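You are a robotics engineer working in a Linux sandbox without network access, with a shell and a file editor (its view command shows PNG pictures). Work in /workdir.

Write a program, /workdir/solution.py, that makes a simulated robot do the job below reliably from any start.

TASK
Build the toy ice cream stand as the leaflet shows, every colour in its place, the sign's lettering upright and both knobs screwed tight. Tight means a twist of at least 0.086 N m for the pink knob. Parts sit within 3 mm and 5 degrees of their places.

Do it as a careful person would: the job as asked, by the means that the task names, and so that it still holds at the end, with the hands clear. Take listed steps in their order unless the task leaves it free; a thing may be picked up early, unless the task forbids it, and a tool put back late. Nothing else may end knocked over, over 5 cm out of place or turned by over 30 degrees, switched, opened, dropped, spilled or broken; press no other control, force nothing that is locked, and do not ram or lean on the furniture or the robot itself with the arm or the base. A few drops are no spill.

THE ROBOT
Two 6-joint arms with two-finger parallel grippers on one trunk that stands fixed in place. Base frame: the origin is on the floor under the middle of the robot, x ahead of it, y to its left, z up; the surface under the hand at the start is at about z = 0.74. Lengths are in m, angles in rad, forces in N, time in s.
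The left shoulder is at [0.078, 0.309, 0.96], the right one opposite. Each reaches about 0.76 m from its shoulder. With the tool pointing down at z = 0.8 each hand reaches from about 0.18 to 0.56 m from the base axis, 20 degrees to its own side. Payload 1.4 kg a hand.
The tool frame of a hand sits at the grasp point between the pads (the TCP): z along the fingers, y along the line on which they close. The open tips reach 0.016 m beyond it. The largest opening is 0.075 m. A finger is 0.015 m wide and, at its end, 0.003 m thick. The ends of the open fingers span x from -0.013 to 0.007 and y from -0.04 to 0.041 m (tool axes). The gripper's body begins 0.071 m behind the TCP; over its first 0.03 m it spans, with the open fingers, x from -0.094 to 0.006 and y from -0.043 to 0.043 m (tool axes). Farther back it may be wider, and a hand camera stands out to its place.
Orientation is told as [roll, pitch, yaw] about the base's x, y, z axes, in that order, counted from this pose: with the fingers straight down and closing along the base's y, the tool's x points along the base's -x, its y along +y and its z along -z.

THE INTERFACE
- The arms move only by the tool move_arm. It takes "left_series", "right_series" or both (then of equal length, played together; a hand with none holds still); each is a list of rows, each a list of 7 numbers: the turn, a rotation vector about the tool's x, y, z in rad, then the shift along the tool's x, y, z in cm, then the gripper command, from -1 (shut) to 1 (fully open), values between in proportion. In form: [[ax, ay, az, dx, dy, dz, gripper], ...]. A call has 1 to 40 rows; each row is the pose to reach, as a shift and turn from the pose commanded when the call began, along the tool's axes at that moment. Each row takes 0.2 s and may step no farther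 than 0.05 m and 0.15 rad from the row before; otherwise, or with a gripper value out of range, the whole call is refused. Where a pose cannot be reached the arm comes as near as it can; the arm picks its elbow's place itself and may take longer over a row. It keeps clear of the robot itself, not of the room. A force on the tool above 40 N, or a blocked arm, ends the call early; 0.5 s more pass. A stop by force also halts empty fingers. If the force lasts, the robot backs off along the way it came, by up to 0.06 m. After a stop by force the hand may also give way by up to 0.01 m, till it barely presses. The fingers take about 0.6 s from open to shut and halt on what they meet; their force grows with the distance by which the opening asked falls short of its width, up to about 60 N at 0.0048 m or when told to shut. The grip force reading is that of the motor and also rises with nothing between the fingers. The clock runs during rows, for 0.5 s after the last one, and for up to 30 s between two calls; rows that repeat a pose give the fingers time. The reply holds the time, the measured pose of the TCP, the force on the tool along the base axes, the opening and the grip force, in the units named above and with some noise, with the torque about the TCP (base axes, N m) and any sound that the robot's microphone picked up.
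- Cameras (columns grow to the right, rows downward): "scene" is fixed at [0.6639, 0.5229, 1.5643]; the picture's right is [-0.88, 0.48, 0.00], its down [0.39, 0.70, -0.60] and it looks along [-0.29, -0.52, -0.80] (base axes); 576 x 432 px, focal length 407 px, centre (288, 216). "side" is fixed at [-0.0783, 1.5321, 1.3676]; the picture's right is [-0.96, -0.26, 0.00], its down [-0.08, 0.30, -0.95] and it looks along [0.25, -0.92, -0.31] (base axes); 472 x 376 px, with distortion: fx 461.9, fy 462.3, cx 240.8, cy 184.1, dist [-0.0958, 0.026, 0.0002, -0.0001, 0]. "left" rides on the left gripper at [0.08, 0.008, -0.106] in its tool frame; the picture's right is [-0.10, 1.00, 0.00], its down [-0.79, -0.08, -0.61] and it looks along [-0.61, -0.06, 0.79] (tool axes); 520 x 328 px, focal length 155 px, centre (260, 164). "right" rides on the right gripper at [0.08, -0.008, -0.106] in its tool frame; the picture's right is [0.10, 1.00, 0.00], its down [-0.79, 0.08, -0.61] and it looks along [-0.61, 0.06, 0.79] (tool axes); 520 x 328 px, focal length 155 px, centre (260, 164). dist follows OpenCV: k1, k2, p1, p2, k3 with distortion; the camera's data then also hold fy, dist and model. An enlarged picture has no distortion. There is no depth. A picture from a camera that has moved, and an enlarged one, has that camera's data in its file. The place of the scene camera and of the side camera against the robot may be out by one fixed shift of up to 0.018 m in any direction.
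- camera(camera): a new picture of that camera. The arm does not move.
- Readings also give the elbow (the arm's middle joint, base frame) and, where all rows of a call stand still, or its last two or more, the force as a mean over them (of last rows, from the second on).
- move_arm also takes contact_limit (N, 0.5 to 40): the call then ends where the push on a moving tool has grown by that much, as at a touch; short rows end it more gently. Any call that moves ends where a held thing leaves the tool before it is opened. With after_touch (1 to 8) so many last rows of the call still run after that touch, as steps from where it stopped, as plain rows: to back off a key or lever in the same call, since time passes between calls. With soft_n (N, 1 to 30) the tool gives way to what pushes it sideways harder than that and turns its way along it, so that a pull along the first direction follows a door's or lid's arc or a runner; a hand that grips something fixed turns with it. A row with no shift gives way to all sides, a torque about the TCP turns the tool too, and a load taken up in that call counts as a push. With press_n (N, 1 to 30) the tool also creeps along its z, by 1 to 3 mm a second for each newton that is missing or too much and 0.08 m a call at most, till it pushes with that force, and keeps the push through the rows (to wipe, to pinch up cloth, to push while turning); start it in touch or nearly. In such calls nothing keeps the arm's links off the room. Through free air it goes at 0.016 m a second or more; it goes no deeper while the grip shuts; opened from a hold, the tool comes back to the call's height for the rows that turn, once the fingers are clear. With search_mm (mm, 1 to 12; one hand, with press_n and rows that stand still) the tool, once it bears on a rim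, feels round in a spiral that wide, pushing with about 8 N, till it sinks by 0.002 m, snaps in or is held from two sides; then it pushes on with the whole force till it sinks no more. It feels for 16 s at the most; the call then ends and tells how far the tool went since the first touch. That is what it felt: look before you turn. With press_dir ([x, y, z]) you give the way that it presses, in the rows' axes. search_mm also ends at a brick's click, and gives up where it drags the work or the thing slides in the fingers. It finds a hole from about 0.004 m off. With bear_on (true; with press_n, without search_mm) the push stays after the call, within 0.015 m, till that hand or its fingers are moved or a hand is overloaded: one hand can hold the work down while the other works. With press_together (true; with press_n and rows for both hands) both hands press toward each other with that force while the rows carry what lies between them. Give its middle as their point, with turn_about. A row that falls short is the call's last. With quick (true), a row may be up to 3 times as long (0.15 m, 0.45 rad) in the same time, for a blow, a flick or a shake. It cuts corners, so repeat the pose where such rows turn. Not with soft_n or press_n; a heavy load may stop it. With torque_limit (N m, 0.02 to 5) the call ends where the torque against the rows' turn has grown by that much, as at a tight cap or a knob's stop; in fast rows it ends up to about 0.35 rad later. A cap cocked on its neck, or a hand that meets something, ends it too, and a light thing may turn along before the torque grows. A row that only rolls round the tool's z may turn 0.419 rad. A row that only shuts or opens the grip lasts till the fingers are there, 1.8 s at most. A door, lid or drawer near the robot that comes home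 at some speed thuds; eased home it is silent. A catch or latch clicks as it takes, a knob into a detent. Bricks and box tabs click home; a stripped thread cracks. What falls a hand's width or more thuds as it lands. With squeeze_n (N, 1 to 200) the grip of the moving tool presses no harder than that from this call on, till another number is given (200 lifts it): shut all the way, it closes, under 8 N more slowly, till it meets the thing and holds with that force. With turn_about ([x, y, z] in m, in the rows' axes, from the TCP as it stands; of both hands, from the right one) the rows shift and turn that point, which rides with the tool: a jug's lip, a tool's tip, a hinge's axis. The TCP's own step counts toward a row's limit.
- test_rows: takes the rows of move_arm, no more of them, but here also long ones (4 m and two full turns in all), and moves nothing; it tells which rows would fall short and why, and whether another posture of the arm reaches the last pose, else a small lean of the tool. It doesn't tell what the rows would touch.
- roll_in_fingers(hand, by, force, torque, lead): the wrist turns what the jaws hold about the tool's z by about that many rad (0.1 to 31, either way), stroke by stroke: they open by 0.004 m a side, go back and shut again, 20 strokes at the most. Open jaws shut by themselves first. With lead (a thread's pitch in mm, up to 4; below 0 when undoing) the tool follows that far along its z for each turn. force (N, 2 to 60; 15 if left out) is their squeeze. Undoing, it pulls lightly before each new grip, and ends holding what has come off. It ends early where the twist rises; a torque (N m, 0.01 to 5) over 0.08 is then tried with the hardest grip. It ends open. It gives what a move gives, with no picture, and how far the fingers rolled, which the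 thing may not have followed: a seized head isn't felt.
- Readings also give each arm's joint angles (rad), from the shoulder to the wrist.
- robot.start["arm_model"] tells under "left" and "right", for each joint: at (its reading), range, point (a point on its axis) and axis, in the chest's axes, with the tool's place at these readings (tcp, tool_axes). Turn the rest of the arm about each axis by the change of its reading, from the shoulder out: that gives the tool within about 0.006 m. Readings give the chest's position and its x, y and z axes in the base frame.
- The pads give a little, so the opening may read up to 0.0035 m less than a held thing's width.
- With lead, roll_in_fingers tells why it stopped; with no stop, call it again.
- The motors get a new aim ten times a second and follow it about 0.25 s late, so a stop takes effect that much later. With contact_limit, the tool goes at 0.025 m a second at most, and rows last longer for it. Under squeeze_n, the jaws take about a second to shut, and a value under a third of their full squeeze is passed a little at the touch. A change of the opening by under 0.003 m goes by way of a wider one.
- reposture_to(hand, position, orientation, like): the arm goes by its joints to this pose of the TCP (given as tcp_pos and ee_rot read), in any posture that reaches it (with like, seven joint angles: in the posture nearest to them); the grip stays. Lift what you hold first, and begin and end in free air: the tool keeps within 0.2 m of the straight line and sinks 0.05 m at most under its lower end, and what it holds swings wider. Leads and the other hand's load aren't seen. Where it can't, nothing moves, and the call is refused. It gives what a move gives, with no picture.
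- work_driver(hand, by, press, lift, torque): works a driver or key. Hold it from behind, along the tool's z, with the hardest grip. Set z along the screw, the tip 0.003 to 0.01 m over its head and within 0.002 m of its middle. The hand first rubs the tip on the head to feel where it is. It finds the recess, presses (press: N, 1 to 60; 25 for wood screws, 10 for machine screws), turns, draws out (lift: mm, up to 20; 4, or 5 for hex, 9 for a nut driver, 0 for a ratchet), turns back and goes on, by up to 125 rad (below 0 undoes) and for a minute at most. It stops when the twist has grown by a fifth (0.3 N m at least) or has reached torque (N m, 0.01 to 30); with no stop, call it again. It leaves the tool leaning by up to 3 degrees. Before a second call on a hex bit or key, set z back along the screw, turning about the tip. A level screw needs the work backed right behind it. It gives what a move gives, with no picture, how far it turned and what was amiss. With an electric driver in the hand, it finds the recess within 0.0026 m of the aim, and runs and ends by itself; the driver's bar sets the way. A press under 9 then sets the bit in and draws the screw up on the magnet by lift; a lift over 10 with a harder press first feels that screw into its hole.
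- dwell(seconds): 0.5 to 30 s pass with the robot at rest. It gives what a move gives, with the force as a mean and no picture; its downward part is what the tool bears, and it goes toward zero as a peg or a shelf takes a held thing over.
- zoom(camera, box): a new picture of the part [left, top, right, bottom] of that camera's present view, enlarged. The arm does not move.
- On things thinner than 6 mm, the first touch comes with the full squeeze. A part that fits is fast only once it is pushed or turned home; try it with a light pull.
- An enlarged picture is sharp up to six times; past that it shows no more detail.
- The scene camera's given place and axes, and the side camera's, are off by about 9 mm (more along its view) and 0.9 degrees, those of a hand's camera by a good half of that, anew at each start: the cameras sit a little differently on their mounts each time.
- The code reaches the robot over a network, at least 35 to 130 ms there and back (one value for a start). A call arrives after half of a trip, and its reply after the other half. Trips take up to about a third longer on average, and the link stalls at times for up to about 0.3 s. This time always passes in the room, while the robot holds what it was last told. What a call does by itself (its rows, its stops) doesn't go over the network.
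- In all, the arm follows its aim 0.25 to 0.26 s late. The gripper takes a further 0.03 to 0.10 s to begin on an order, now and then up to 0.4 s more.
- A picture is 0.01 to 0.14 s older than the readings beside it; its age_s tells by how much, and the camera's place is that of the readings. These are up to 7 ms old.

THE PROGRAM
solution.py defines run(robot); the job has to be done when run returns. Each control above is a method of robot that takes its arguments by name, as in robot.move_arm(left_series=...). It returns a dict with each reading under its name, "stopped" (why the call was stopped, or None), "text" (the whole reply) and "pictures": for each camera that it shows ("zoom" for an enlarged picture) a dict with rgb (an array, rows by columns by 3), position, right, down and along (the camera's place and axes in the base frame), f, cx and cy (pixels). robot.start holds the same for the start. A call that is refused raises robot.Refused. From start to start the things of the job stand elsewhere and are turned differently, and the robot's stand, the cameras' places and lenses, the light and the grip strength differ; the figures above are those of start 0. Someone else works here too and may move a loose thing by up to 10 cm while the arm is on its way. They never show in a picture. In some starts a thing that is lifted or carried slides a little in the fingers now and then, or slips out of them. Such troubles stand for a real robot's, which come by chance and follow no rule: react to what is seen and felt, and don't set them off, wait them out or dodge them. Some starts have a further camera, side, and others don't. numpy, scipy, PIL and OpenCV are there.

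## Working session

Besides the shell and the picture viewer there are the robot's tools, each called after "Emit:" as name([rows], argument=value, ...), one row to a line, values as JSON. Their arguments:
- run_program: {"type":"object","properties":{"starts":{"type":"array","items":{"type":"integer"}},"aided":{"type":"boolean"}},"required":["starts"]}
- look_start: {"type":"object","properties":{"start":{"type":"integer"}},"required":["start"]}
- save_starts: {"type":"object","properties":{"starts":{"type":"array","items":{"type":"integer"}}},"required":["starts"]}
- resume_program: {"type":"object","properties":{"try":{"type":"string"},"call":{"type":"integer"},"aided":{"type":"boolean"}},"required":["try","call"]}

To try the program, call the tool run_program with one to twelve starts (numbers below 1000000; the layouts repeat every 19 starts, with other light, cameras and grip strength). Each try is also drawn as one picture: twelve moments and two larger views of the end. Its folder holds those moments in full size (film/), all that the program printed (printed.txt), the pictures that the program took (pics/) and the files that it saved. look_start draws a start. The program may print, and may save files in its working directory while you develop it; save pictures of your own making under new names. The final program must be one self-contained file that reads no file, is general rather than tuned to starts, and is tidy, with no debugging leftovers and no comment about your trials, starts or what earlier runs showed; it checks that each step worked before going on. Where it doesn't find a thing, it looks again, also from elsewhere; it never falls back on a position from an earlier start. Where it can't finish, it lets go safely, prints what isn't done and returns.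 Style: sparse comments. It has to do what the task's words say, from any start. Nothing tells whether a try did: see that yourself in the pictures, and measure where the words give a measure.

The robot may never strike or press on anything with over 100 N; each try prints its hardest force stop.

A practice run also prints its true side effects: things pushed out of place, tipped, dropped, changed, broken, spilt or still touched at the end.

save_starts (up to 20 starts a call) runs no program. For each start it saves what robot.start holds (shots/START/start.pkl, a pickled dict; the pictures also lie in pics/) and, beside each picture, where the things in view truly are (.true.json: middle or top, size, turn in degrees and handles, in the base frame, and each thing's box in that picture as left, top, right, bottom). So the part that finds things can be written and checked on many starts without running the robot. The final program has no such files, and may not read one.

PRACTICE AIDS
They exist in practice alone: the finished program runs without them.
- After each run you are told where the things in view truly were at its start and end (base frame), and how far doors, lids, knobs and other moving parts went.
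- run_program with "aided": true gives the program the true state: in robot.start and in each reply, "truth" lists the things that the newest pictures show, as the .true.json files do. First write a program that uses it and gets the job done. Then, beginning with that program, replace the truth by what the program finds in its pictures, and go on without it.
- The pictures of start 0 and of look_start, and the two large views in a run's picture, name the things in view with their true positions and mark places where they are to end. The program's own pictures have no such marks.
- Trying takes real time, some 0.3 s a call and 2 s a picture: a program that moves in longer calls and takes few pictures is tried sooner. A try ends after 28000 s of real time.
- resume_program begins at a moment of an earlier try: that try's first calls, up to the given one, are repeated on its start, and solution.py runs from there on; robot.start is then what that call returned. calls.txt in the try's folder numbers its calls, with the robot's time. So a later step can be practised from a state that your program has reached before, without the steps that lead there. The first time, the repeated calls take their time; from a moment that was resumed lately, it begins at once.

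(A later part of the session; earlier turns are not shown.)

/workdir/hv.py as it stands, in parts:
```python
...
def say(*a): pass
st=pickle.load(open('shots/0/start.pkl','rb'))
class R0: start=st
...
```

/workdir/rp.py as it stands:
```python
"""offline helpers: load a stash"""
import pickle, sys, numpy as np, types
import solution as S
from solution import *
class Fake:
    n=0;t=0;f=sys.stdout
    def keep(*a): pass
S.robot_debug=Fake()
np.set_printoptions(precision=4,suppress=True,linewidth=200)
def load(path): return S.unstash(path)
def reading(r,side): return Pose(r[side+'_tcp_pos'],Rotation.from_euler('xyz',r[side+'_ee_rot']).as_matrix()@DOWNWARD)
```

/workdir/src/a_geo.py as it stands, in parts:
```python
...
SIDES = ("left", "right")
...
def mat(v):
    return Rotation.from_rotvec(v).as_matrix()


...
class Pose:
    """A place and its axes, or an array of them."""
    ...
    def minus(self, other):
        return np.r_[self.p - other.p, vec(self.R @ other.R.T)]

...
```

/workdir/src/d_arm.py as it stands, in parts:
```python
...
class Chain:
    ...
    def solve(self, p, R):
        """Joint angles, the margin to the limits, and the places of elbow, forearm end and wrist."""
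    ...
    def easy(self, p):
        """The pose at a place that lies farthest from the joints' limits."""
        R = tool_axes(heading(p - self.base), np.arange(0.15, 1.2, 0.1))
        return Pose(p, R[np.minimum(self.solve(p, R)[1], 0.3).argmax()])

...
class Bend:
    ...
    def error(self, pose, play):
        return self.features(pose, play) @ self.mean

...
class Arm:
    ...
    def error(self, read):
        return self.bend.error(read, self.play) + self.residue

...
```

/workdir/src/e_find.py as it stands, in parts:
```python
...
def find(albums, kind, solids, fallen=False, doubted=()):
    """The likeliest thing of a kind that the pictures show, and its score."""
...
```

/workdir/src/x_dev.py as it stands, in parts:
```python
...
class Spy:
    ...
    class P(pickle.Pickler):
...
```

View /workdir/v/a.png

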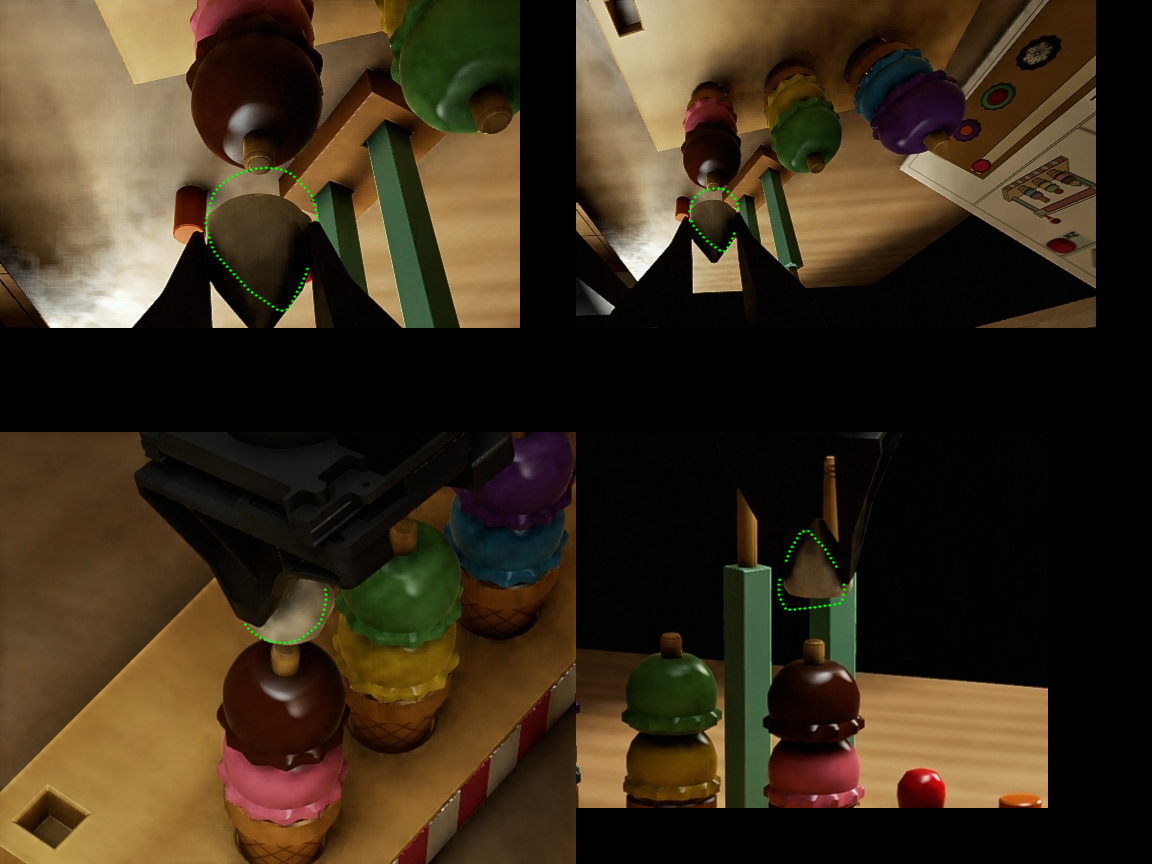

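```bash
cd /workdir; F='register\|final\|hand off'; awk '/choose post/{f=1} f' runs/028_start55/dbg.txt | grep -v "$F" | grep -v "travel.*1.03 \]" | sed -E 's/(look [a-z]+:[0-9.]+\[[^]]*\]).* hand/\1 hand/' | cut -c1-170 | awk 'NR<16 || (NR>34 && NR<150)' | grep -v "beliefs\|counter\|turned"
```

```text
[409 578] choose post right 4.4 tilt 30 grip [  0.   0. 140.] lean 0.00  [0.4 0.  0.8]
[409 578] travel right [array([ 0.388, -0.282,  0.958]), array([ 0.507, -0.295,  0.932])]
[412 589]   look post:0.94[79, 110] hand [-0.4011 -0.0285 -0.8108 -0.7467  0.6618 -0.8286]
[414 591]   look post:0.89[44] hand [ 0.3224  0.3071  0.2261  0.41   -0.8193  0.3382]
[415 593]   at grasp [ 1.6  1.3 -0.2  2.4  3.7  1.1]
[416 595]   width 0.0173 0.018
[417 596] travel right [array([ 0.463, -0.214,  0.972]), array([ 0.441, -0.045,  0.969]), array([0.421, 0.018, 0.944])]
[422 601]   look post:0.79[88, 92, 104, 72] hand [ 0.6  0.6 -0.2 -1.5  0.4  3. ]
[426 606]   look post:0.78[97, 115, 47] hand [-0.0512 -0.1974 -0.1905 -1.1803  0.0655  0.19  ]
[426 606]   aim [-1.1 -2.6 25.1 -2.6  7.9  1.8]
[427 610]   down [  0.1  -2.5  23.9   0.8 -13.5   7.8] [0.8 2.6 7.1]
[432 613]   look post:0.81[97, 113, 47] hand [-0.2686  0.9504  0.0229  1.0621 -0.3108  0.9275]
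[432 613]   aim [-2.7  1.2 25.8  4.9  1.   2.6]
[433 617]   down [ -0.1   2.6  24.4  11.7 -10.    9.5] [-0.7  0.3  8.4]
[438 620]   look post:0.78[97, 115, 47] hand [-0.0068 -0.1934  0.2576  0.1391 -0.3505 -0.047 ]
[476 684]   look post:0.89[103, 99, 84, 85] hand [-1.   0.7  0.4 -1.5 -3.   1.5]
[476 684] travel right [array([ 0.231, -0.09 ,  0.921])]
[481 693]   look post:0.88[103, 109, 87, 89] hand [-0.2851  0.0821  0.2799 -0.3106 -0.6348 -0.1988]
[485 702]   look post:0.87[103, 80, 96] hand [ 0.1 -0.2  0.1 -0.5 -1.  -1.3]
[485 702]   aim [0.3 1.3 9.7 3.  1.3 0.1]
[486 708]   down [ 0.9  0.7 -0.   3.2 -1.3 -1.5] [-1.4  1.8  6.6]
[486 708]   home [ 0.9  0.7 -0.   3.2 -1.3 -1.5] [-1.4  1.8  6.6]
[491 711]   look post:0.97[118, 105, 136] hand [ 0.1 -0.3 -0.5  0.3 -1.2 -0.5]
[491 711]   confirm [-0.1357  0.5928 -0.0553  0.4204 -1.0482  0.2412]
[491 711] travel right [array([ 0.195, -0.105,  0.951]), array([ 0.218, -0.243,  1.036]), array([ 0.24, -0.42,  1.  ])]
[545 738] travel left [array([0.24, 0.42, 1.  ])]
[571 752] travel right [array([ 0.24, -0.42,  1.  ])]
[572 756] find post  0.52 [ 0.5544 -0.2074  0.7446] lean 0.15
[572 756] STASH m14 call 572
[572 756] choose post left 4.4 tilt 30 grip [  0.   0. 140.] lean 0.00  [0.4 0.  0.8]
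[572 756] travel left [array([0.242, 0.289, 1.023]), array([0.215, 0.138, 1.013]), array([ 0.201, -0.09 ,  0.954]), array([ 0.216, -0.09 ,  0.928])]
[576 774]   look post:0.93[134, 126, 128] hand [-0.3 -0.2  0.6  1.4 -4.3 -0.8]
[578 777]   look post:0.82[127] hand [ 0.2  1.   0.1 -2.  -1.9  2. ]
[579 779]   at grasp [ 0.   0.2 -0.1 -2.3  1.5 -8. ]
[580 781]   width 0.0174 0.018
[581 782] travel left [array([0.316, 0.011, 0.987]), array([0.401, 0.055, 0.967]), array([0.428, 0.025, 0.944])]
[586 793]   look post:0.92[94, 104, 86, 64] hand [ 0.7 -0.6  0.4 -0.3  0.1  2.2]
[590 798]   look post:0.88[97, 94, 80] hand [-0.4446 -0.5522  0.2572 -0.0577  0.6715 -0.9209]
[590 798]   aim [-0.6 -1.9 25.7 -5.3  4.   7.8]
[591 803]   down [ 1.7  0.9  5.3  5.6 -4.  -7.8] [ 0.3 -0.5  0.7]
[592 804]   home [ 1.8  0.3 -0.5  5.2 -7.5 -8.8] [ 3.3 -1.2  3.8]
[597 807]   look post:0.89[104, 133, 80] hand [-0.7 -0.6 -0.1 -0.   1.  -2. ]
[597 807]   confirm [ 1.  -0.6  0.   1.2 -1.4  7. ]
[597 807] STASH m15 call 597
[597 807] choose post right 4.3 tilt 30 grip [  0.   0. 140.] lean 0.00  [ 0.4 -0.2  0.8]
[597 807] travel left [array([0.36 , 0.202, 0.962]), array([0.24, 0.42, 1.  ])]
[598 815] travel right [array([ 0.493, -0.159,  0.949]), array([ 0.506, -0.171,  0.926])]
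[602 822]   look post:0.92[130, 130, 34] hand [ 0.2  0.2 -0.2  2.3 -2.5  0.4]
[604 824]   look post:0.89[137] hand [-0.0734  0.087  -0.1256  0.2931  0.1116 -0.0481]
[605 826]   at grasp [-1.3 -0.3 -2.8  2.1 10.9  3.4]
[606 828]   width 0.0171 0.018
[607 829] travel right [array([ 0.455, -0.202,  0.956]), array([ 0.379, -0.214,  0.942])]
[611 832]   look post:0.87[98, 101, 76] hand [ 0.1277 -0.2617  0.2503  0.0537 -0.1279 -0.9757]
[614 836]   look post:0.88[96, 84] hand [-0.3  0.9 -0.3  1.9  0.6 -0.5]
[614 836]   aim [  1.5   1.3  30.    1.5  -9.8 -13. ]
[615 840]   down [ 0.9  0.4  6.7 -1.1 -2.  -1.3] [-0.6  0.1  2.8]
[616 841]   home [  6.3   0.7   5.8   0.2 -19.2  -1.8] [-2.2  0.5 10.6]
[620 844]   look post:0.89[100, 120] hand [-0.1964 -0.5799 -0.1025 -0.237  -0.3709 -0.2234]
[620 844]   confirm [  -0.1    0.2    3.1    3.5   -1.5 3131.7]
[620 844] TROUBLE the post does not sit right
[620 844] travel right [array([ 0.339, -0.219,  0.953]), array([ 0.24, -0.42,  1.  ])]
[651 848] STASH m16 call 651
[651 848] choose post right 4.4 tilt 30 grip [  0.   0. 140.] lean 0.00  [ 0.4 -0.2  0.8]
[651 848] travel right [array([ 0.383, -0.249,  0.949])]
[655 859]   look post:0.91[134, 96, 0] hand [-0.4553  0.1584  0.5218  0.2809  0.4233  0.0157]
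[657 861]   look purple:0.90[50] hand [ 0.7905  0.0002 -0.2449 -0.8507  0.2048 -1.0197]
[658 863]   at grasp [ 0.7  0.7  2.4  5.8 -5.3 -4.4]
[659 865]   width 0.017 0.018
[660 866] travel right [array([ 0.381, -0.214,  0.947])]
[664 870]   look post:0.95[101, 100, 81] hand [-0.1492  0.066   0.0922 -0.2702  0.1431 -0.9013]
[667 874]   look post:0.92[99, 88] hand [ 0.1168  0.0494  0.1134  0.1827 -0.4438 -0.6452]
[667 874]   aim [ 1.8 -0.6 28.2 -3.8 -4.1 -6.7]
[668 877]   down [ 0.   1.9  4.6  6.  -1.2  2.7] [-0.4 -1.6  0.2]
[669 878]   home [ 0.5  1.6 -0.4  5.2 -1.   2.2] [-1.5 -0.8  2.9]
[673 881]   look post:0.90[100, 119] hand [-0.1472 -0.0807  0.155  -0.0085 -0.1632  0.0021]
[673 881]   confirm [   0.1    0.3   -0.5   -0.4    1.2 1545.7]
[673 881] STASH m17 call 673
[673 881] hooks [('left', -inf), ('right', -16.3), ('left', -17.31), ('right', -inf)]
[673 881] ease out right -16.300538605141924 [ 0.1942 -0.0872  0.7398] 1.5389529011910155 [ 0.0049  0.0063 -0.    ]
[674 887] travel right [array([ 0.275, -0.251,  0.919]), array([ 0.204, -0.255,  0.802])]
[675 889]    >> move_arm stopped in row 4 (right hand): the held thing left the tool; the commanded pose is now the measured one
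[675 889] TROUBLE stopped in row 4 (right hand): the held thing left the tool; the commanded pose is now the measured one
[675 889] travel right [array([ 0.24, -0.42,  1.  ])]
[706 892] STASH m18 call 706
[706 892] hooks [('left', -inf), ('right', -16.3), ('left', -17.39), ('right', -inf)]
[706 892] ease out right -16.300538605141924 [ 0.1942 -0.0872  0.7398] 1.5389529011910155 [ 0.0049  0.0063 -0.    ]
[707 903] travel right [array([ 0.204, -0.255,  0.802])]
[710 905]   look sign:0.88[82, 79] hand [ 0.1 -0.2  0.1 -1.   0.9  5.3]
[712 907]   look sign:0.88[77] hand [-0.1 -0.  -0.1 -1.4  0.1  0.4]
[716 915] travel right [array([ 0.24, -0.42,  1.  ])]
[747 917] find sign  0.40 [ 0.2044 -0.0717  0.7398] lean 0.00
[770 944] travel left [array([0.24, 0.42, 1.  ])]
[796 958] travel right [array([ 0.24, -0.42,  1.  ])]
[797 962] find sign  0.58 [ 0.2043 -0.0718  0.7397] lean 0.00
[797 962] hooks [('left', -17.02), ('right', -inf), ('left', -inf), ('right', -18.79)]
[797 962] ease out left -17.018566883083675 [ 0.2043 -0.0718  0.7397] 1.6410456621399088 [ 0.006  -0.0053  0.    ]
[798 994] travel left [array([0.211, 0.094, 0.8  ])]
[802 997]   look sign:0.71[75, 111, 97] hand [-0.4 -0.7  2.4 -2.7 -2.9  8.3]
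[804 999]   look sign:0.93[75] hand [ -1.5  -0.6   4.8  -2.7 -18.9   5.1]
[805 1001] TROUBLE the fingers did not get to the sign
[805 1001] travel left [array([0.209, 0.086, 0.797]), array([0.22 , 0.207, 0.869]), array([0.24, 0.42, 1.  ])]
[836 1005] STASH m19 call 836
[836 1005] hooks [('left', -16.84), ('right', -inf), ('left', -inf), ('right', -18.5)]
[836 1005] ease out left -16.840337086070562 [ 0.2017 -0.0734  0.7392] 1.6423134540737705 [ 0.0049 -0.0063  0.    ]
[837 1018] travel left [array([0.209, 0.094, 0.799])]
[841 1021]   look sign:0.72[81, 111, 96] hand [-0.8 -1.   2.  -2.   0.7  5.9]
[843 1023]   look sign:0.96[74] hand [-0.4 -0.2  1.1 -2.1 -4.6  1.3]
[844 1025] TROUBLE the fingers did not get to the sign
[844 1025] travel left [array([0.245, 0.116, 0.842]), array([0.24, 0.42, 1.  ])]
[875 1031] STASH m20 call 875
[875 1031] hooks [('left', -inf), ('right', -inf), ('left', -inf), ('right', -18.62)]
[875 1031] ease out right -18.619141200455534 [ 0.203 -0.072  0.739] 1.640011288624121 [ 0.0063  0.005  -0.    ]
[876 1044] travel right [array([ 0.214, -0.247,  0.802])]
[881 1049]   look sign:0.88[75] hand [-0.0862  0.1166  0.686  -0.0526  0.9041  0.228 ]
[885 1057] travel right [array([ 0.24, -0.42,  1.  ])]
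```

```bash
cd /workdir; cat > vl.py <<'E'
import cv2,sys,numpy as np
ims=[cv2.imread(f'runs/{sys.argv[1]}/L{int(n):04d}.jpg') for n in sys.argv[2:]]; w=max(i.shape[1] for i in ims)
M=np.vstack([np.pad(i,((0,0),(0,w-i.shape[1]),(0,0))) for i in ims]); k=min(1,1500/w)
cv2.imwrite('v/a.png',cv2.resize(M,None,fx=k,fy=k,interpolation=cv2.INTER_AREA))
E
python3 vl.py 028_start55 426 432 614 620
```

```text
(no output)
```

View /workdir/v/a.png

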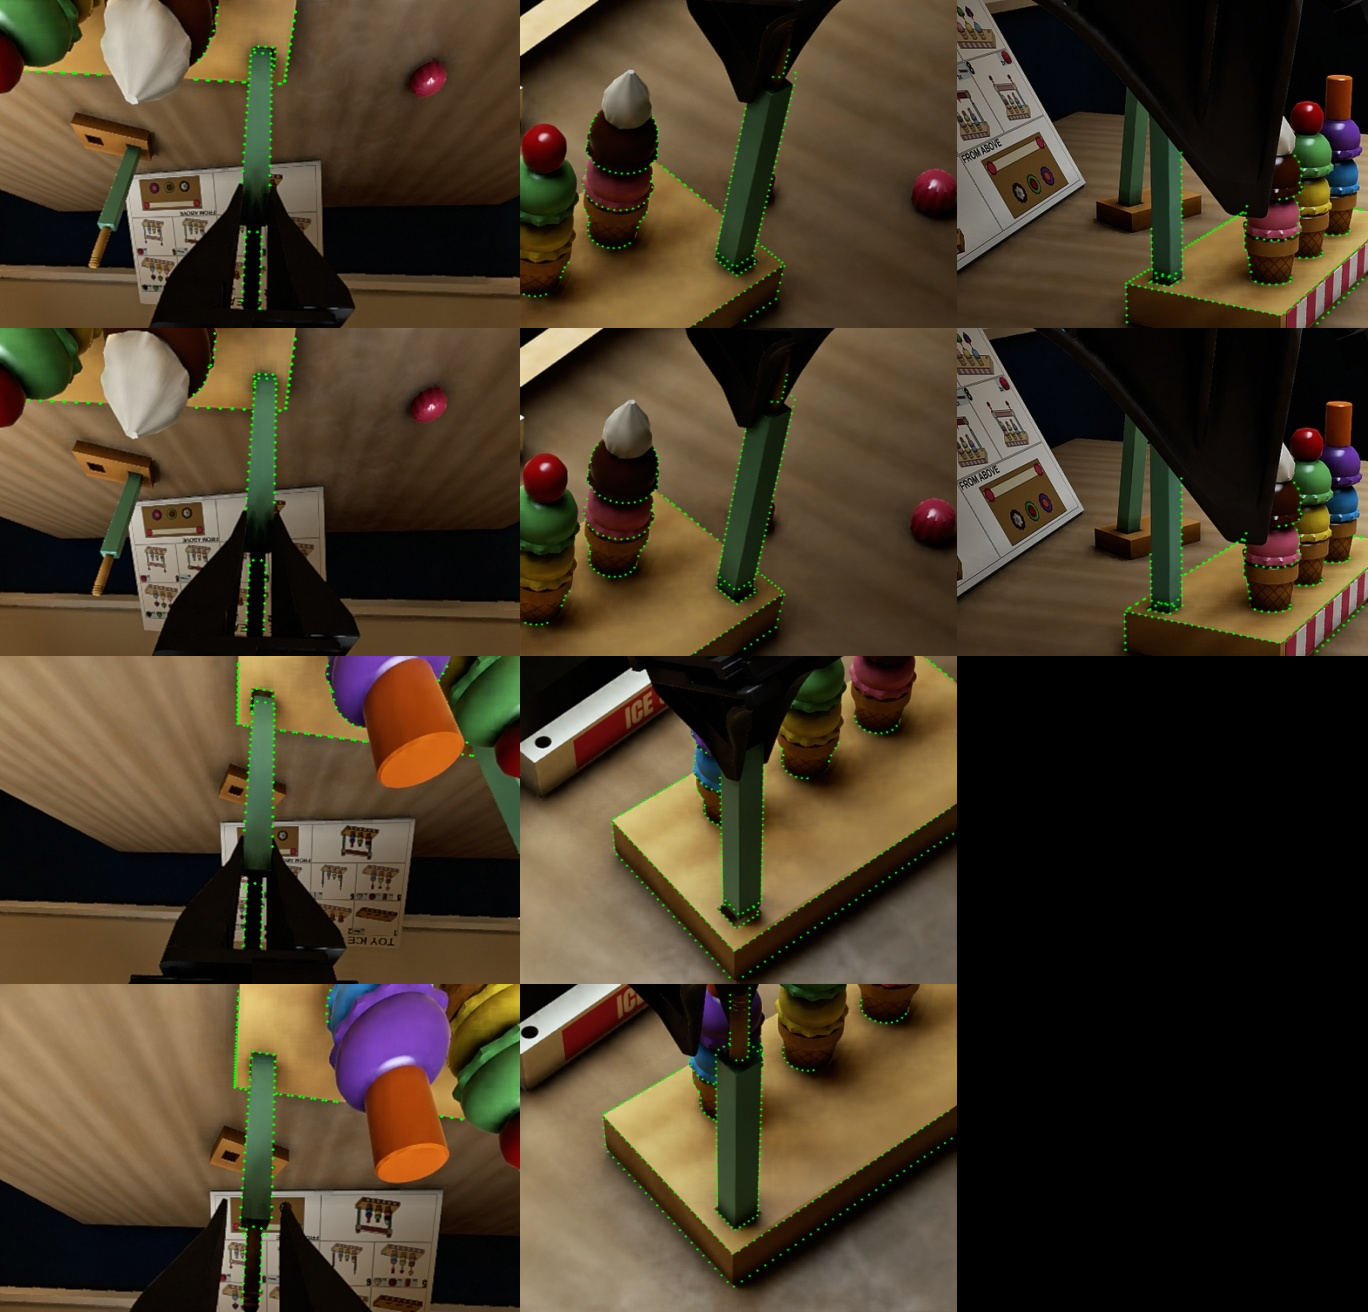

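```bash
cd /workdir; F='register\|final\|hand off'; for n in 47 50; do awk '/choose sign/{f=1} f' runs/028_start$n/dbg.txt | grep -v "$F" | grep -v "travel.*1.03 \]" | sed -E 's/(look [a-z]+:[0-9.]+\[[^]]*\]).* hand/\1 hand/' | cut -c1-170 | grep -v "beliefs\|counter\|turned\|gap" | head -$((n==47?48:32)); echo; done; grep -B8 -A2 "fell short" runs/028_start50/dbg.txt | cut -c1-330
```

```text
[470 600] choose sign left 3.0 tilt 35 grip [-30.   0.  22.] lean 0.00  [ 0.5 -0.   0.9]
[470 600] travel right [array([ 0.325, -0.31 ,  0.971]), array([ 0.24, -0.42,  1.  ])]
[471 611] travel left [array([0.283, 0.25 , 0.926]), array([ 0.294, -0.047,  0.815])]
[478 621]   at grasp [-1.5  0.4  0.2  5.9  0.6 -7.7]
[479 622]   width 0.0215 0.022
[480 624] TROUBLE no way to set the sign as it is held
[481 625] travel left [array([0.28 , 0.028, 0.81 ]), array([0.28 , 0.069, 0.79 ])]
[486 628]   look sign:0.70[35, 0, 201, 71] hand [-0.2 -0.7  0.  -0.3 -1.9 -0.2]
[489 632]   look sign:0.60[36, 203] hand [ 0.4314  0.2736  0.3846  0.466  -0.2324 -0.8183]
[489 632]   aim [ 1.7 -0.4 10.6 -5.2  2.1  0.3]
[490 635]   down [ 0.5  2.  -1.2  1.8 -0.6  0.7] [-0.8  0.8  5. ]
[490 635]   home [ 0.5  2.  -1.2  1.8 -0.6  0.7] [-0.8  0.8  5. ]
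[495 638]   look sign:0.67[48, 255, 105] hand [ 0.5  0.1 -0.2  1.3 -0.3  3.2]
[495 638]   confirm [ 1.2  1.4 -0.4 -0.2 -0.2  7.1]
[495 638] travel left [array([0.254, 0.283, 0.965]), array([0.24, 0.42, 1.  ])]
[528 644] STASH m16 call 528
[528 644] choose sign right 2.1 tilt 50 grip [ 0.  0. 22.] lean 0.00  [ 0.5 -0.   0.9]
[528 644] travel right [array([ 0.281, -0.27 ,  0.994]), array([ 0.295, -0.071,  0.924]), array([0.281, 0.082, 0.813])]
[535 667]   at grasp [-1.1  1.7  0.8 -4.2  0.1  3.8]
[536 668]   width 0.0214 0.022
[537 670] travel right [array([ 0.37 , -0.015,  0.989]), array([ 0.427, -0.044,  1.013]), array([ 0.473, -0.048,  1.018])]
[542 699]   look sign:0.75[0, 0, 14, 194] hand [-0.0946  0.1407  0.1386 -0.0125  0.0449  0.0522]
[546 706]   look sign:0.77[0, 13, 210] hand [ 0.065  -0.1168 -0.1218 -0.0613 -0.0016 -0.0604]
[546 706]   aim [ 1.5 -0.1 54.8 -7.2  7.1  5.1]
[547 711]   down [-0.3  0.5 39.9  6.6 -2.2 -1.7] [ 2.4  1.4 -1.2]
[548 714]   home [  0.2   0.4   2.5  10.8 -12.4  -4.9] [2.5 1.4 0.3]
[553 717]   look sign:0.74[79, 67, 255] hand [ 0.6 -0.7  2.5 -5.3 -0.2  1.1]
[553 717]   confirm [  -0.9    0.2    0.6    3.8   -1.6 3140.6]
[553 717] STASH m17 call 553
[553 717] choose knob left 3.5 tilt 25 grip [ 0.   0.  15.5] lean 0.00  [0.5 0.1 1. ]
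[553 717] travel right [array([ 0.403, -0.163,  1.003]), array([ 0.24, -0.42,  1.  ])]
[554 728] travel left [array([0.47 , 0.315, 0.905]), array([0.57 , 0.219, 0.811])]
[558 732]   look knob:0.92[44, 57, 66] hand [ 0.6515 -0.1454  0.2544 -0.1019 -0.6339 -0.019 ]
[560 734]   look knob:0.88[47] hand [ 0.0054 -0.1879  0.446   0.2176 -0.3949 -0.0768]
[561 736]   at grasp [ 1.  -0.7  0.6  0.2 -2.9 -2.7]
[562 738]   width 0.029 0.0305
[563 739] travel left [array([0.575, 0.253, 0.934]), array([0.508, 0.163, 0.995]), array([0.458, 0.08 , 1.015])]
[568 754]   look knob:0.94[27, 0, 34, 41] hand [-0.7  0.   1.1  1.3  1.7 -2. ]
[572 758]   look knob:0.92[52, 34, 44] hand [-0.  -0.3  0.2 -0.2  1.  -2.1]
[572 758]   aim [-0.9 -0.3 10.   3.5  9.5 -4.4]
[573 761]   down [-1.3 -0.2 -0.2 -7.1 -3.3 -0.6] [ 1.6 -0.2  4.5]
[576 761]   look knob:0.79[40, 33, 41] hand [ 0.2 -0.2 -0.2  1.7  2.  -0.4]
[576 761]   home [-1.1 -0.4  0.1 -3.  -0.2  3.3] [ 1.6 -0.2  4.5]
[581 766]   look knob:0.98[69, 70, 72] hand [-0.0308  0.1644  0.4128 -0.4515  0.1035  0.6796]
[581 766]   confirm [-0.3 -0.7  0.2 -1.7  0.3  0.3]
[581 766] STASH m18 call 581
[581 766] stroke left tilt 30 [ 0.   0.  15.5] span 127
[581 766] travel left [array([0.458, 0.081, 1.012])]

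[512 727] choose sign right 2.2 tilt 35 grip [ 0.  0. 22.] lean 0.15  [ 0.5 -0.1  0.9]
[512 727] travel right [array([ 0.341, -0.272,  0.919]), array([ 0.342, -0.131,  0.815])]
[519 753]   at grasp [-0.7  1.7 -0.9  3.2 -0.3  3. ]
[520 754]   width 0.0217 0.022
[521 756] travel right [array([ 0.308, -0.099,  0.977]), array([ 0.496, -0.135,  1.019])]
[522 787] resync [ 23.3   6.7   1.4  18.1 -95.7   1. ]
[523 788]    >> move_arm right hand out of reach, approached as far as the arm can: row 1 (row 1: joint 4 at its end (1 is at the shoulder); short by 0.017 m and 0.07 rad
[523 788] TROUBLE the right arm fell short
[524 789] travel right [array([ 0.489, -0.138,  1.035]), array([ 0.366, -0.136,  0.944]), array([ 0.31 , -0.097,  0.789])]
[525 800] resync [-39.2 -11.4  16.8 -27.7  85.5  -7.4]
[530 801]   look sign:0.93[107, 14, 80, 207] hand [-0.1  0.3  0.  -1.1  1.2  3.7]
[534 805]   look sign:0.93[108, 72, 205] hand [ 0.2  0.1  0.3  0.4 -0.   1.3]
[534 805]   aim [ 2.5 -0.2  9.  -2.1 -4.7  0.6]
[535 809]   down [ 2.5  0.4 -0.7  3.4 -8.2 -4.4] [-1.5 -1.6  5. ]
[535 809]   home [ 2.5  0.4 -0.7  3.4 -8.2 -4.4] [-1.5 -1.6  5. ]
[540 812]   look sign:0.92[100, 100, 274] hand [-0.2 -0.1  0.2 -1.3  0.3 -1.4]
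[540 812]   confirm [  1.7  -0.2   0.1   1.3 -18.6  -5.1]
[540 812] travel right [array([ 0.24, -0.42,  1.  ])]
[569 817] STASH m18 call 569
[569 817] choose sign right 2.1 tilt 35 grip [30.  0. 22.] lean 0.00  [ 0.5 -0.1  0.9]
[569 817] travel right [array([ 0.31 , -0.069,  0.816])]
[576 835]   at grasp [-0.2  1.4 -0.3 -0.1 -0.9  5.2]
[577 836]   width 0.0215 0.022
[578 838] TROUBLE no way to set the sign as it is held
[579 839] travel right [array([ 0.31 , -0.067,  0.789])]
[584 840]   look sign:0.94[24, 8, 62, 217] hand [-0.  -0.6 -0.3 -0.1  1.7 -0.7]
[588 845]   look sign:0.91[26, 61, 213] hand [-0.198  -0.0165  0.5326 -0.0142  0.2009  0.9339]
[588 845]   aim [ 1.4  1.6  9.   2.7 -3.2  3.6]
[589 848]   down [ 0.4  1.3 -0.2  4.1  0.5  3.1] [-1.1 -1.5  3.6]
[589 848]   home [ 0.4  1.3 -0.2  4.1  0.5  3.1] [-1.1 -1.5  3.6]
[594 851]   look sign:0.91[59, 91, 282] hand [ 0.16   -0.0573  0.0412 -0.7082 -0.3916 -0.76  ]
[594 851]   confirm [  0.1   0.2   0.3   1.  -18.2   0.8]

[512 727] travel right [array([ 0.341, -0.272,  0.919]), array([ 0.342, -0.131,  0.815])]
[516 748]   look counter:0.86[86, 93, 23] sign:0.87[102, 62, 233] yellow:0.93[20, 23, 0] cone:0.65[7, 0, 0] hand [ 0.3 -0.4  0.5  0.2  2.5  1.3]
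[518 751]   look counter:0.89[91] sign:0.97[105] cone:0.70[6] hand [-0.6463 -0.0879  0.5068 -0.9324  0.8124 -0.5215]
[519 753]   at grasp [-0.7  1.7 -0.9  3.2 -0.3  3. ]
[520 754]   width 0.0217 0.022
[521 756] travel right [array([ 0.308, -0.099,  0.977]), array([ 0.496, -0.135,  1.019])]
[522 787] resync [ 23.3   6.7   1.4  18.1 -95.7   1. ]
[523 788]    >> move_arm right hand out of reach, approached as far as the arm can: row 1 (row 1: joint 4 at its end (1 is at the shoulder); short by 0.017 m and 0.07 rad)
[523 788] TROUBLE the right arm fell short
[524 789] travel right [array([ 0.489, -0.138,  1.035]), array([ 0.366, -0.136,  0.944]), array([ 0.31 , -0.097,  0.789])]
[525 800] resync [-39.2 -11.4  16.8 -27.7  85.5  -7.4]
```

```bash
cd /workdir; cat > e34.py <<'E'
from rp import *
run='runs/028_start50'
log,vs=pickle.load(open(run+'/log.pkl','rb')); b=load(run+'/m17.pkl'); arm=b.arms[1]
print(arm.chain.range.T)
for i in (521,522,523,524,525):
    name,k,r=log[i-1]; P=reading(r,'right'); q,m,_=arm.chain.solve(P.p,P.R)
    print(i,len(k['right_series']),P.p,np.array(r['right_joint angles'])[[0,1,3,4,5,6]],q,'%.3f'%m,r['right_force']); print('   ',[l for l in r['text'].split('\n') if not l.startswith(('left_','right_','chest','time'))])
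    print('    err',arm.bend.error(P,0),arm.bend.error(arm.chain.easy(P.p),0))
E
OMP_NUM_THREADS=1 python3 e34.py; tail -25 runs/028_start47/dbg.txt | grep -v "register\|final\|hand off" | cut -c1-250 | tail -8;  grep "choose kno\|find kno\|TROUB" runs/028_start47/dbg.txt | head -5
```

```text
[875 995] beliefs sig:1.1/30 pos:0.8/68 pos:1.0/70 blu:0.5/51 pur:0.8/62 gre:0.4/47 pin:0.3/53 yel:0.1/54 bro:0.9/73 che:1.2/67 tof:1.8/63 kno:1.6/48 kno:1.8/50 con:0.1/78 con:0.0/0 con:0.0/0 swi:2.0/66
[875 995] STASH m25 call 875
[875 995] TROUBLE no way to bring the knob
[907 995] counter 1.10 0.51 [ 0.4267 -0.043   0.74  ] -1.516119414986166
[907 995] beliefs sig:1.1/30 pos:0.8/68 pos:1.0/70 blu:0.5/52 pur:0.8/62 gre:0.4/47 pin:0.3/53 yel:0.1/54 bro:0.9/74 che:1.2/67 tof:1.8/63 kno:1.6/48 kno:1.8/50 con:0.1/78 con:0.0/0 con:0.0/0 swi:2.0/66
[907 995] STASH m26 call 907
[907 995] TROUBLE no way to bring the knob
[907 995] real 2618 s
[93 39] find knob  0.58 [0.5725 0.2263 0.7399] lean 0.00
[93 39] find knob  0.58 [ 0.6075 -0.0776  0.7397] lean 0.00
[480 624] TROUBLE no way to set the sign as it is held
[553 717] choose knob left 3.5 tilt 25 grip [ 0.   0.  15.5] lean 0.00  [0.5 0.1 1. ]
[682 988] TROUBLE no way to bring the knobTraceback (most recent call last):
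  File "/workdir/e34.py", line 3, in <module>
    log,vs=pickle.load(open(run+'/log.pkl','rb')); b=load(run+'/m17.pkl'); arm=b.arms[1]
                                                     ~~~~^^^^^^^^^^^^^^^^
  File "/workdir/rp.py", line 10, in load
    def load(path): return S.unstash(path)
                           ~~~~~~~~~^^^^^^
  File "/workdir/solution.py", line 1987, in unstash
    b = U(open(path, 'rb')).load(); robot_debug.scene = b; return b
  File "/workdir/solution.py", line 1986, in persistent_load
    def persistent_load(s, i): return robot_debug if i == 'robot' else robot_debug.Refused if i == 'refused' else globals()[i[4:]] if i[0] == 'c' else SHAPES[i[6:]]
                                                                       ^^^^^^^^^^^^^^^^^^^
AttributeError: 'Fake' object has no attribute 'Refused'
```

View /workdir/runs/028_start47/film/11_1034s.png

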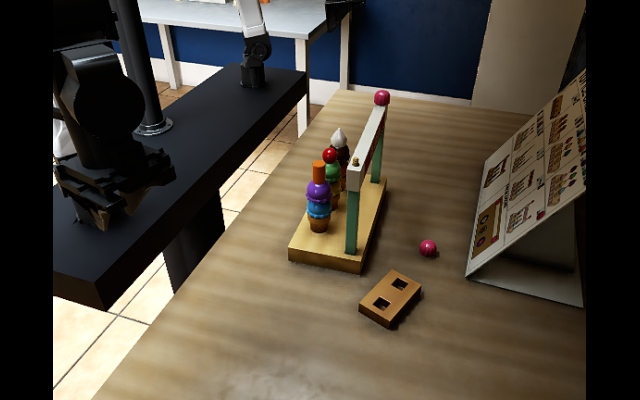

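```bash
cd /workdir; sed -i 's/    n=0;t=0;f=sys.stdout/    n=0;t=0;f=sys.stdout;Refused=ValueError/' rp.py; OMP_NUM_THREADS=1 python3 e34.py; F='register\|final\|hand off'; for n in 42 55; do grep -B7 -A4 "home \[[^]]* 2[0-9]\.[0-9] " runs/028_start$n/dbg.txt | sed -E 's/(look [a-z]+:[0-9.]+\[[^]]*\]).* hand/\1 hand/' | cut -c1-200 | tail -12; done
```

```text
[[-2.5831 -1.5359  0.0349 -1.5359  0.0349 -2.0595]
 [ 3.0194  2.0595  3.0543  1.5359  3.1067  2.0595]]
521 3 [ 0.3436 -0.1062  0.7962] [ 0.476  0.276  2.412 -0.01   1.094 -1.044] [ 0.4757  0.2771  2.411  -0.0114  1.0948 -1.0444] 0.643 [0.0, 0.4, -3.1]
    ["right joints allow a turn about the tool's z of: [3.316, -0.873]"]
    err [-0.0046 -0.0292 -0.0037 -0.0253  0.0357  0.0079] [-0.0098 -0.0273  0.0048 -0.0366  0.0476  0.0144]
522 13 [ 0.5243 -0.1053  1.0237] [ 0.288  0.787  0.592  1.428  1.    -1.234] [ 0.2876  0.7926  0.583   1.4316  0.9991 -1.2346] 0.083 [-7.7, -0.6, -7.2]
    ["right joints allow a turn about the tool's z of: [0.0, -0.698]"]
    err [-0.0048 -0.0265 -0.0041 -0.0117  0.0407  0.0103] [-0.0133 -0.0236 -0.005  -0.0325  0.051   0.0148]
523 2 [ 0.515  -0.1073  1.0207] [ 0.288  0.768  0.632  1.44   0.997 -1.234] [ 0.2878  0.7718  0.6256  1.4438  0.9953 -1.2351] 0.092 [7.2, 0.5, 0.8]
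    ['right hand out of reach, approached as far as the arm can: row 1 (row 1: joint 4 at its end (1 is at the shoulder); short by 0.017 m and 0.07 rad)', "right joints allow a turn about the tool's z of: [0.0, -0.698]"]
    err [-0.0047 -0.0265 -0.0036 -0.011   0.0407  0.01  ] [-0.0132 -0.0237 -0.0049 -0.0324  0.0506  0.0145]
524 3 [ 0.515  -0.1081  1.0196] [ 0.286  0.77   0.634  1.44   0.997 -1.234] [ 0.2864  0.771   0.6311  1.442   0.9957 -1.2354] 0.094 [0.4, -0.3, -2.4]
    ["right joints allow a turn about the tool's z of: [0.0, -0.698]"]
    err [-0.0047 -0.0265 -0.0035 -0.0108  0.0408  0.01  ] [-0.0132 -0.0237 -0.0049 -0.0323  0.0507  0.0145]
525 12 [ 0.2747 -0.0816  0.8098] [ 0.62   0.185  2.417  0.176  1.063 -0.826] [ 0.6212  0.1856  2.4165  0.1753  1.0631 -0.8237] 0.638 [0.4, -0.5, -1.5]
    ["right joints allow a turn about the tool's z of: [3.142, -1.222]"]
    err [-0.0025 -0.0305 -0.002  -0.0304  0.0329  0.0079] [-0.0064 -0.0298  0.0046 -0.0475  0.0404  0.0145]
[566 738]   look sign:0.72[47, 4, 265, 245] hand [-0.8 -0.7  0.4  5.   0.3 -0.5]
[566 738] travel left [array([0.463, 0.058, 1.02 ])]
[567 746] resync [-3.5  0.8 -9.8 20.6 25.  -7.9]
[572 747]   look sign:0.70[49, 10, 268, 269] hand [-0.9 -0.2  0.5  4.9  2.1 -0.6]
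[576 755]   look sign:0.69[49, 268, 267] hand [-0.2 -0.   0.2  2.8  0.6 -0. ]
[576 755]   aim [ 0.3  0.6 58.4  6.5  2.4  7.7]
[577 762]   down [ 0.3 -0.6 39.8 -3.8  4.5  0.4] [ 1.5 -0.7 -1.4]
[578 764]   home [  7.7  -1.6  27.1 -24.8 -58.2  -0.3] [ 1.2 -0.2  6.6]
[583 767]   look sign:0.65[90, 273, 266] hand [ 0.5  0.4  0.7 -3.3 -0.9 -1.8]
[583 767]   confirm [   -0.1    -2.5     0.2   -10.5   -93.2 -3135.1]
[583 767] STASH m17 call 583
[583 767] choose knob left 3.8 tilt 20 grip [ 0.   0.  15.5] lean 0.00  [0.4 0.1 1. ]
```

```bash
cd /workdir; cat > e35.py <<'E'
from rp import *
import glob
st=pickle.load(open('shots/0/start.pkl','rb'))
Q=[]
for f in sorted(glob.glob('runs/0*/log.pkl')):
    try: x=pickle.load(open(f,'rb'))
    except Exception as e: continue
    log=x[0] if isinstance(x,tuple) else x
    for e in log:
        try: name,k,r=e
        except Exception: break
        for s in SIDES:
            if s+'_series' in k and s+'_joint angles' in r:
                Q.append(np.array(r[s+'_joint angles'])[[0,1,3,4,5,6]])
                if 'out of reach' in r['text']: print(f[5:17],Q[-1],[l[l.find('(row'):][:130] for l in r['text'].split('\n') if 'out of reach' in l])
Q=np.array(Q); print(len(Q)); print(np.sort(Q,0)[:6]); print(np.sort(Q,0)[-25:])
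E
OMP_NUM_THREADS=1 python3 e35.py | tail -50
```

```text
015_start7/l [ 0.719 -0.117  1.944  0.651  1.578  0.035] ['(row 8: the arm would meet the other arm; short by 0.015 m and 0.07 rad)']
015_start7/l [ 0.723 -0.105  1.951  0.644  1.578  0.035] ['(row 1: the arm would meet the other arm; short by 0.011 m and 0.0 rad)']
015_start7/l [ 0.723 -0.086  2.007  0.541  1.578  0.035] ['(row 1: the arm would meet the other arm; short by 0.004 m and 0.0 rad)']
015_start7/l [ 0.721 -0.108  1.948  0.648  1.576  0.035] ['(row 2: the arm would meet the other arm; short by 0.006 m and 0.0 rad)']
015_start7/l [ 0.721 -0.084  2.007  0.543  1.576  0.035] ['(row 1: the arm would meet the other arm; short by 0.005 m and 0.0 rad)']
015_start7/l [ 0.723 -0.316  1.861  0.592  1.585  0.028] ['(row 2: the arm would meet the other arm; short by 0.02 m and 0.0 rad)']
015_start7/l [ 0.723 -0.316  1.861  0.592  1.585  0.028] ['(row 1: the arm would meet the other arm; short by 0.007 m and 0.0 rad)']
015_start7/l [ 0.721 -0.316  1.852  0.6    1.585  0.028] ['(row 1: the arm would meet the other arm; short by 0.004 m and 0.0 rad)']
015_start7/l [ 0.586 -0.353  1.794  0.52   1.504  0.026] ['(row 3: the arm would meet the other arm; short by 0.007 m and 0.0 rad)']
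015_start7/l [ 0.586 -0.353  1.792  0.524  1.503  0.026] ['(row 1: the arm would meet the other arm; short by 0.004 m and 0.0 rad)']
016_start6/l [ 0.213 -0.653  2.354  1.066  1.497 -0.11 ] ["(row 7: the arm would meet the robot's body; short by 0.009 m and 0.035 rad)"]
028_start50/ [ 0.288  0.768  0.632  1.44   0.997 -1.234] ['(row 1: joint 4 at its end (1 is at the shoulder); short by 0.017 m and 0.07 rad)']
4363
[[-1.552 -0.653  0.52  -0.426  0.702 -1.691]
 [-1.485 -0.627  0.522 -0.426  0.702 -1.684]
 [-1.47  -0.579  0.522 -0.421  0.707 -1.682]
 [-1.393 -0.496  0.532 -0.417  0.71  -1.681]
 [-1.391 -0.463  0.545 -0.382  0.71  -1.681]
 [-1.388 -0.461  0.548 -0.368  0.712 -1.679]]
[[1.138 1.175 2.663 1.482 2.292 1.674]
 [1.152 1.18  2.663 1.482 2.292 1.677]
 [1.154 1.185 2.663 1.485 2.292 1.679]
 [1.157 1.185 2.665 1.485 2.292 1.679]
 [1.159 1.187 2.667 1.485 2.292 1.679]
 [1.159 1.19  2.667 1.487 2.292 1.682]
 [1.159 1.19  2.669 1.487 2.292 1.686]
 [1.159 1.192 2.672 1.487 2.292 1.689]
 [1.161 1.192 2.674 1.487 2.292 1.71 ]
 [1.18  1.192 2.674 1.487 2.293 1.714]
 [1.199 1.196 2.674 1.489 2.293 1.714]
 [1.199 1.206 2.676 1.489 2.293 1.714]
 [1.199 1.21  2.676 1.489 2.295 1.717]
 [1.199 1.211 2.679 1.489 2.295 1.724]
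 [1.201 1.211 2.681 1.492 2.297 1.724]
 [1.208 1.215 2.686 1.494 2.297 1.747]
 [1.211 1.215 2.688 1.494 2.297 1.749]
 [1.211 1.22  2.69  1.496 2.304 1.751]
 [1.213 1.22  2.693 1.506 2.304 1.751]
 [1.213 1.246 2.707 1.506 2.306 1.751]
 [1.222 1.248 2.71  1.508 2.313 1.751]
 [1.225 1.255 2.712 1.51  2.318 1.761]
 [1.225 1.262 2.714 1.515 2.327 1.763]
 [1.262 1.309 2.719 1.515 2.327 1.763]
 [1.306 1.311 2.721 1.529 2.327 1.765]]
```

```bash
cd /workdir; cat > e34.py <<'E'
from rp import *
run='runs/'+sys.argv[1]; side=sys.argv[2]; lo,hi=int(sys.argv[3]),int(sys.argv[4])
log,vs=pickle.load(open(run+'/log.pkl','rb')); b=load(run+'/m01.pkl'); arm=b.arms[side=='right']
n0=int([l for l in open(run+'/dbg.txt') if 'STASH m01' in l][0].split()[-1]); cmd=arm.command
for i in range(n0+1,hi+1):
    name,k,r=log[i-1]
    if side+'_series' not in k: continue
    rows=k[side+'_series']; way=[cmd*Pose(np.array(x[3:6])/100,mat(x[:3])) for x in rows]; cmd=way[-1]
    P=reading(r,side)
    if i>=lo:
        print(i,len(rows),'t',r['time_s'],'lag',(P.minus(cmd)*1000).round(0),'q',np.array(r[side+'_joint angles'])[[0,1,3,4,5,6]],'cmd q',arm.chain.solve(cmd.p,cmd.R)[0],r[side+'_force'])
        if len(sys.argv)>5 and i==int(sys.argv[5]):
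            for w in way: print('      ',w.p,arm.chain.solve(w.p,w.R)[:2])
    if r['stopped']: cmd=P
E
OMP_NUM_THREADS=1 python3 e34.py 028_start50 right 519 531 522; grep -h resync runs/028*/dbg.txt
```

```text
519 4 t 752.8 lag [ 0.  0.  1. -0. -2.  2.] q [ 0.475  0.401  2.416 -0.168  1.096 -1.047] cmd q [ 0.4736  0.4031  2.4177 -0.1717  1.0963 -1.0437] [-1.8, 0.4, -0.2]
520 3 t 754.4 lag [0. 0. 1. 2. 1. 4.] q [ 0.473  0.4    2.416 -0.164  1.093 -1.047] cmd q [ 0.4736  0.4031  2.4177 -0.1717  1.0963 -1.0437] [-0.8, -0.8, -0.8]
521 3 t 755.5 lag [ -4.  -4.  -6. -12.  25.   3.] q [ 0.476  0.276  2.412 -0.01   1.094 -1.044] cmd q [ 0.4822  0.2614  2.4107 -0.0269  1.1004 -1.0353] [0.0, 0.4, -3.1]
522 13 t 786.6 lag [ 23.   7.   1.  18. -96.   1.] q [ 0.288  0.787  0.592  1.428  1.    -1.234] cmd q [ 0.2845  0.7876  0.578   1.5379  0.9893 -1.2338] [-7.7, -0.6, -7.2]
       [ 0.3416 -0.0975  0.8326] (array([ 0.5062,  0.155 ,  2.3797,  0.1045,  1.1102, -1.0109]), np.float64(0.6746324900070255))
       [ 0.3354 -0.0927  0.8627] (array([ 0.5307,  0.0644,  2.3327,  0.2361,  1.1202, -0.9863]), np.float64(0.721634519334367))
       [ 0.3292 -0.0879  0.8929] (array([ 0.5555, -0.009 ,  2.2709,  0.3654,  1.1304, -0.9614]), np.float64(0.7596166586326019))
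       [ 0.323  -0.0831  0.923 ] (array([ 0.5807, -0.0647,  2.1954,  0.4908,  1.1408, -0.9363]), np.float64(0.7700379401117918))
       [ 0.3167 -0.0783  0.9531] (array([ 0.6062, -0.1035,  2.1072,  0.6121,  1.1514, -0.911 ]), np.float64(0.780650648989387))
       [ 0.3105 -0.0734  0.9832] (array([ 0.6319, -0.1263,  2.0067,  0.7298,  1.1622, -0.8856]), np.float64(0.7914419306971734))
       [ 0.3423 -0.0799  0.9898] (array([ 0.5469, -0.0164,  1.8688,  0.8097,  1.1123, -0.9626]), np.float64(0.726177061450459))
       [ 0.374  -0.0863  0.9963] (array([ 0.4757,  0.1012,  1.7109,  0.9017,  1.0735, -1.0308]), np.float64(0.6341653327117331))
       [ 0.4058 -0.0927  1.0028] (array([ 0.4158,  0.2281,  1.5283,  1.0078,  1.0435, -1.0911]), np.float64(0.5280702103010413))
       [ 0.4375 -0.0992  1.0093] (array([ 0.3651,  0.3688,  1.3112,  1.1327,  1.0204, -1.1445]), np.float64(0.40316129788349264))
       [ 0.4693 -0.1056  1.0158] (array([ 0.3218,  0.5356,  1.0346,  1.289 ,  1.0028, -1.1918]), np.float64(0.24688075397251796))
       [ 0.501  -0.112   1.0223] (array([ 0.2845,  0.7876,  0.578 ,  1.5379,  0.9893, -1.2338]), np.float64(-0.0019786165736201955))
       [ 0.501  -0.112   1.0223] (array([ 0.2845,  0.7876,  0.578 ,  1.5379,  0.9893, -1.2338]), np.float64(-0.0019786165736201955))
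523 2 t 787.6 lag [  37.   13.   -3.   30. -158.    6.] q [ 0.288  0.768  0.632  1.44   0.997 -1.234] cmd q [ 0.2785  0.7884  0.5619  1.6506  0.9801 -1.2345] [7.2, 0.5, 0.8]
524 3 t 788.7 lag [  37.   12.   -4.   29. -155.    5.] q [ 0.286  0.77   0.634  1.44   0.997 -1.234] cmd q [ 0.2785  0.7884  0.5619  1.6506  0.9801 -1.2345] [0.4, -0.3, -2.4]
525 12 t 799.5 lag [ 31.   6. -19.   2. -72.  -0.] q [ 0.62   0.185  2.417  0.176  1.063 -0.826] cmd q [ 0.6459  0.0691  2.4497  0.297   1.0329 -0.7811] [0.4, -0.5, -1.5]
526 3 t 800.6 lag [ 29.   7. -17.   1. -63.  -1.] q [ 0.597  0.318  2.354  0.051  1.07  -0.871] cmd q [ 0.6159  0.2056  2.4053  0.1459  1.0451 -0.8339] [-1.3, 1.3, -0.2]
531 4 t 805.0 lag [ 33.   6. -16.  -1. -68.  -2.] q [ 0.583  0.389  2.344 -0.01   1.063 -0.873] cmd q [ 0.6075  0.2759  2.4125  0.0706  1.0368 -0.8308] [1.8, 1.6, -1.2]
[361 466] resync [  8.8  -0.9   2.3  -4.6 -37.7  -2.2]
[370 470] resync [-10.7   0.8   6.8   2.9  42.7   0.3]
[567 746] resync [-3.5  0.8 -9.8 20.6 25.  -7.9]
[584 793] resync [  6.1  -5.    9.9 -25.7 -29.8   1.2]
[522 787] resync [ 23.3   6.7   1.4  18.1 -95.7   1. ]
[525 800] resync [-39.2 -11.4  16.8 -27.7  85.5  -7.4]
```

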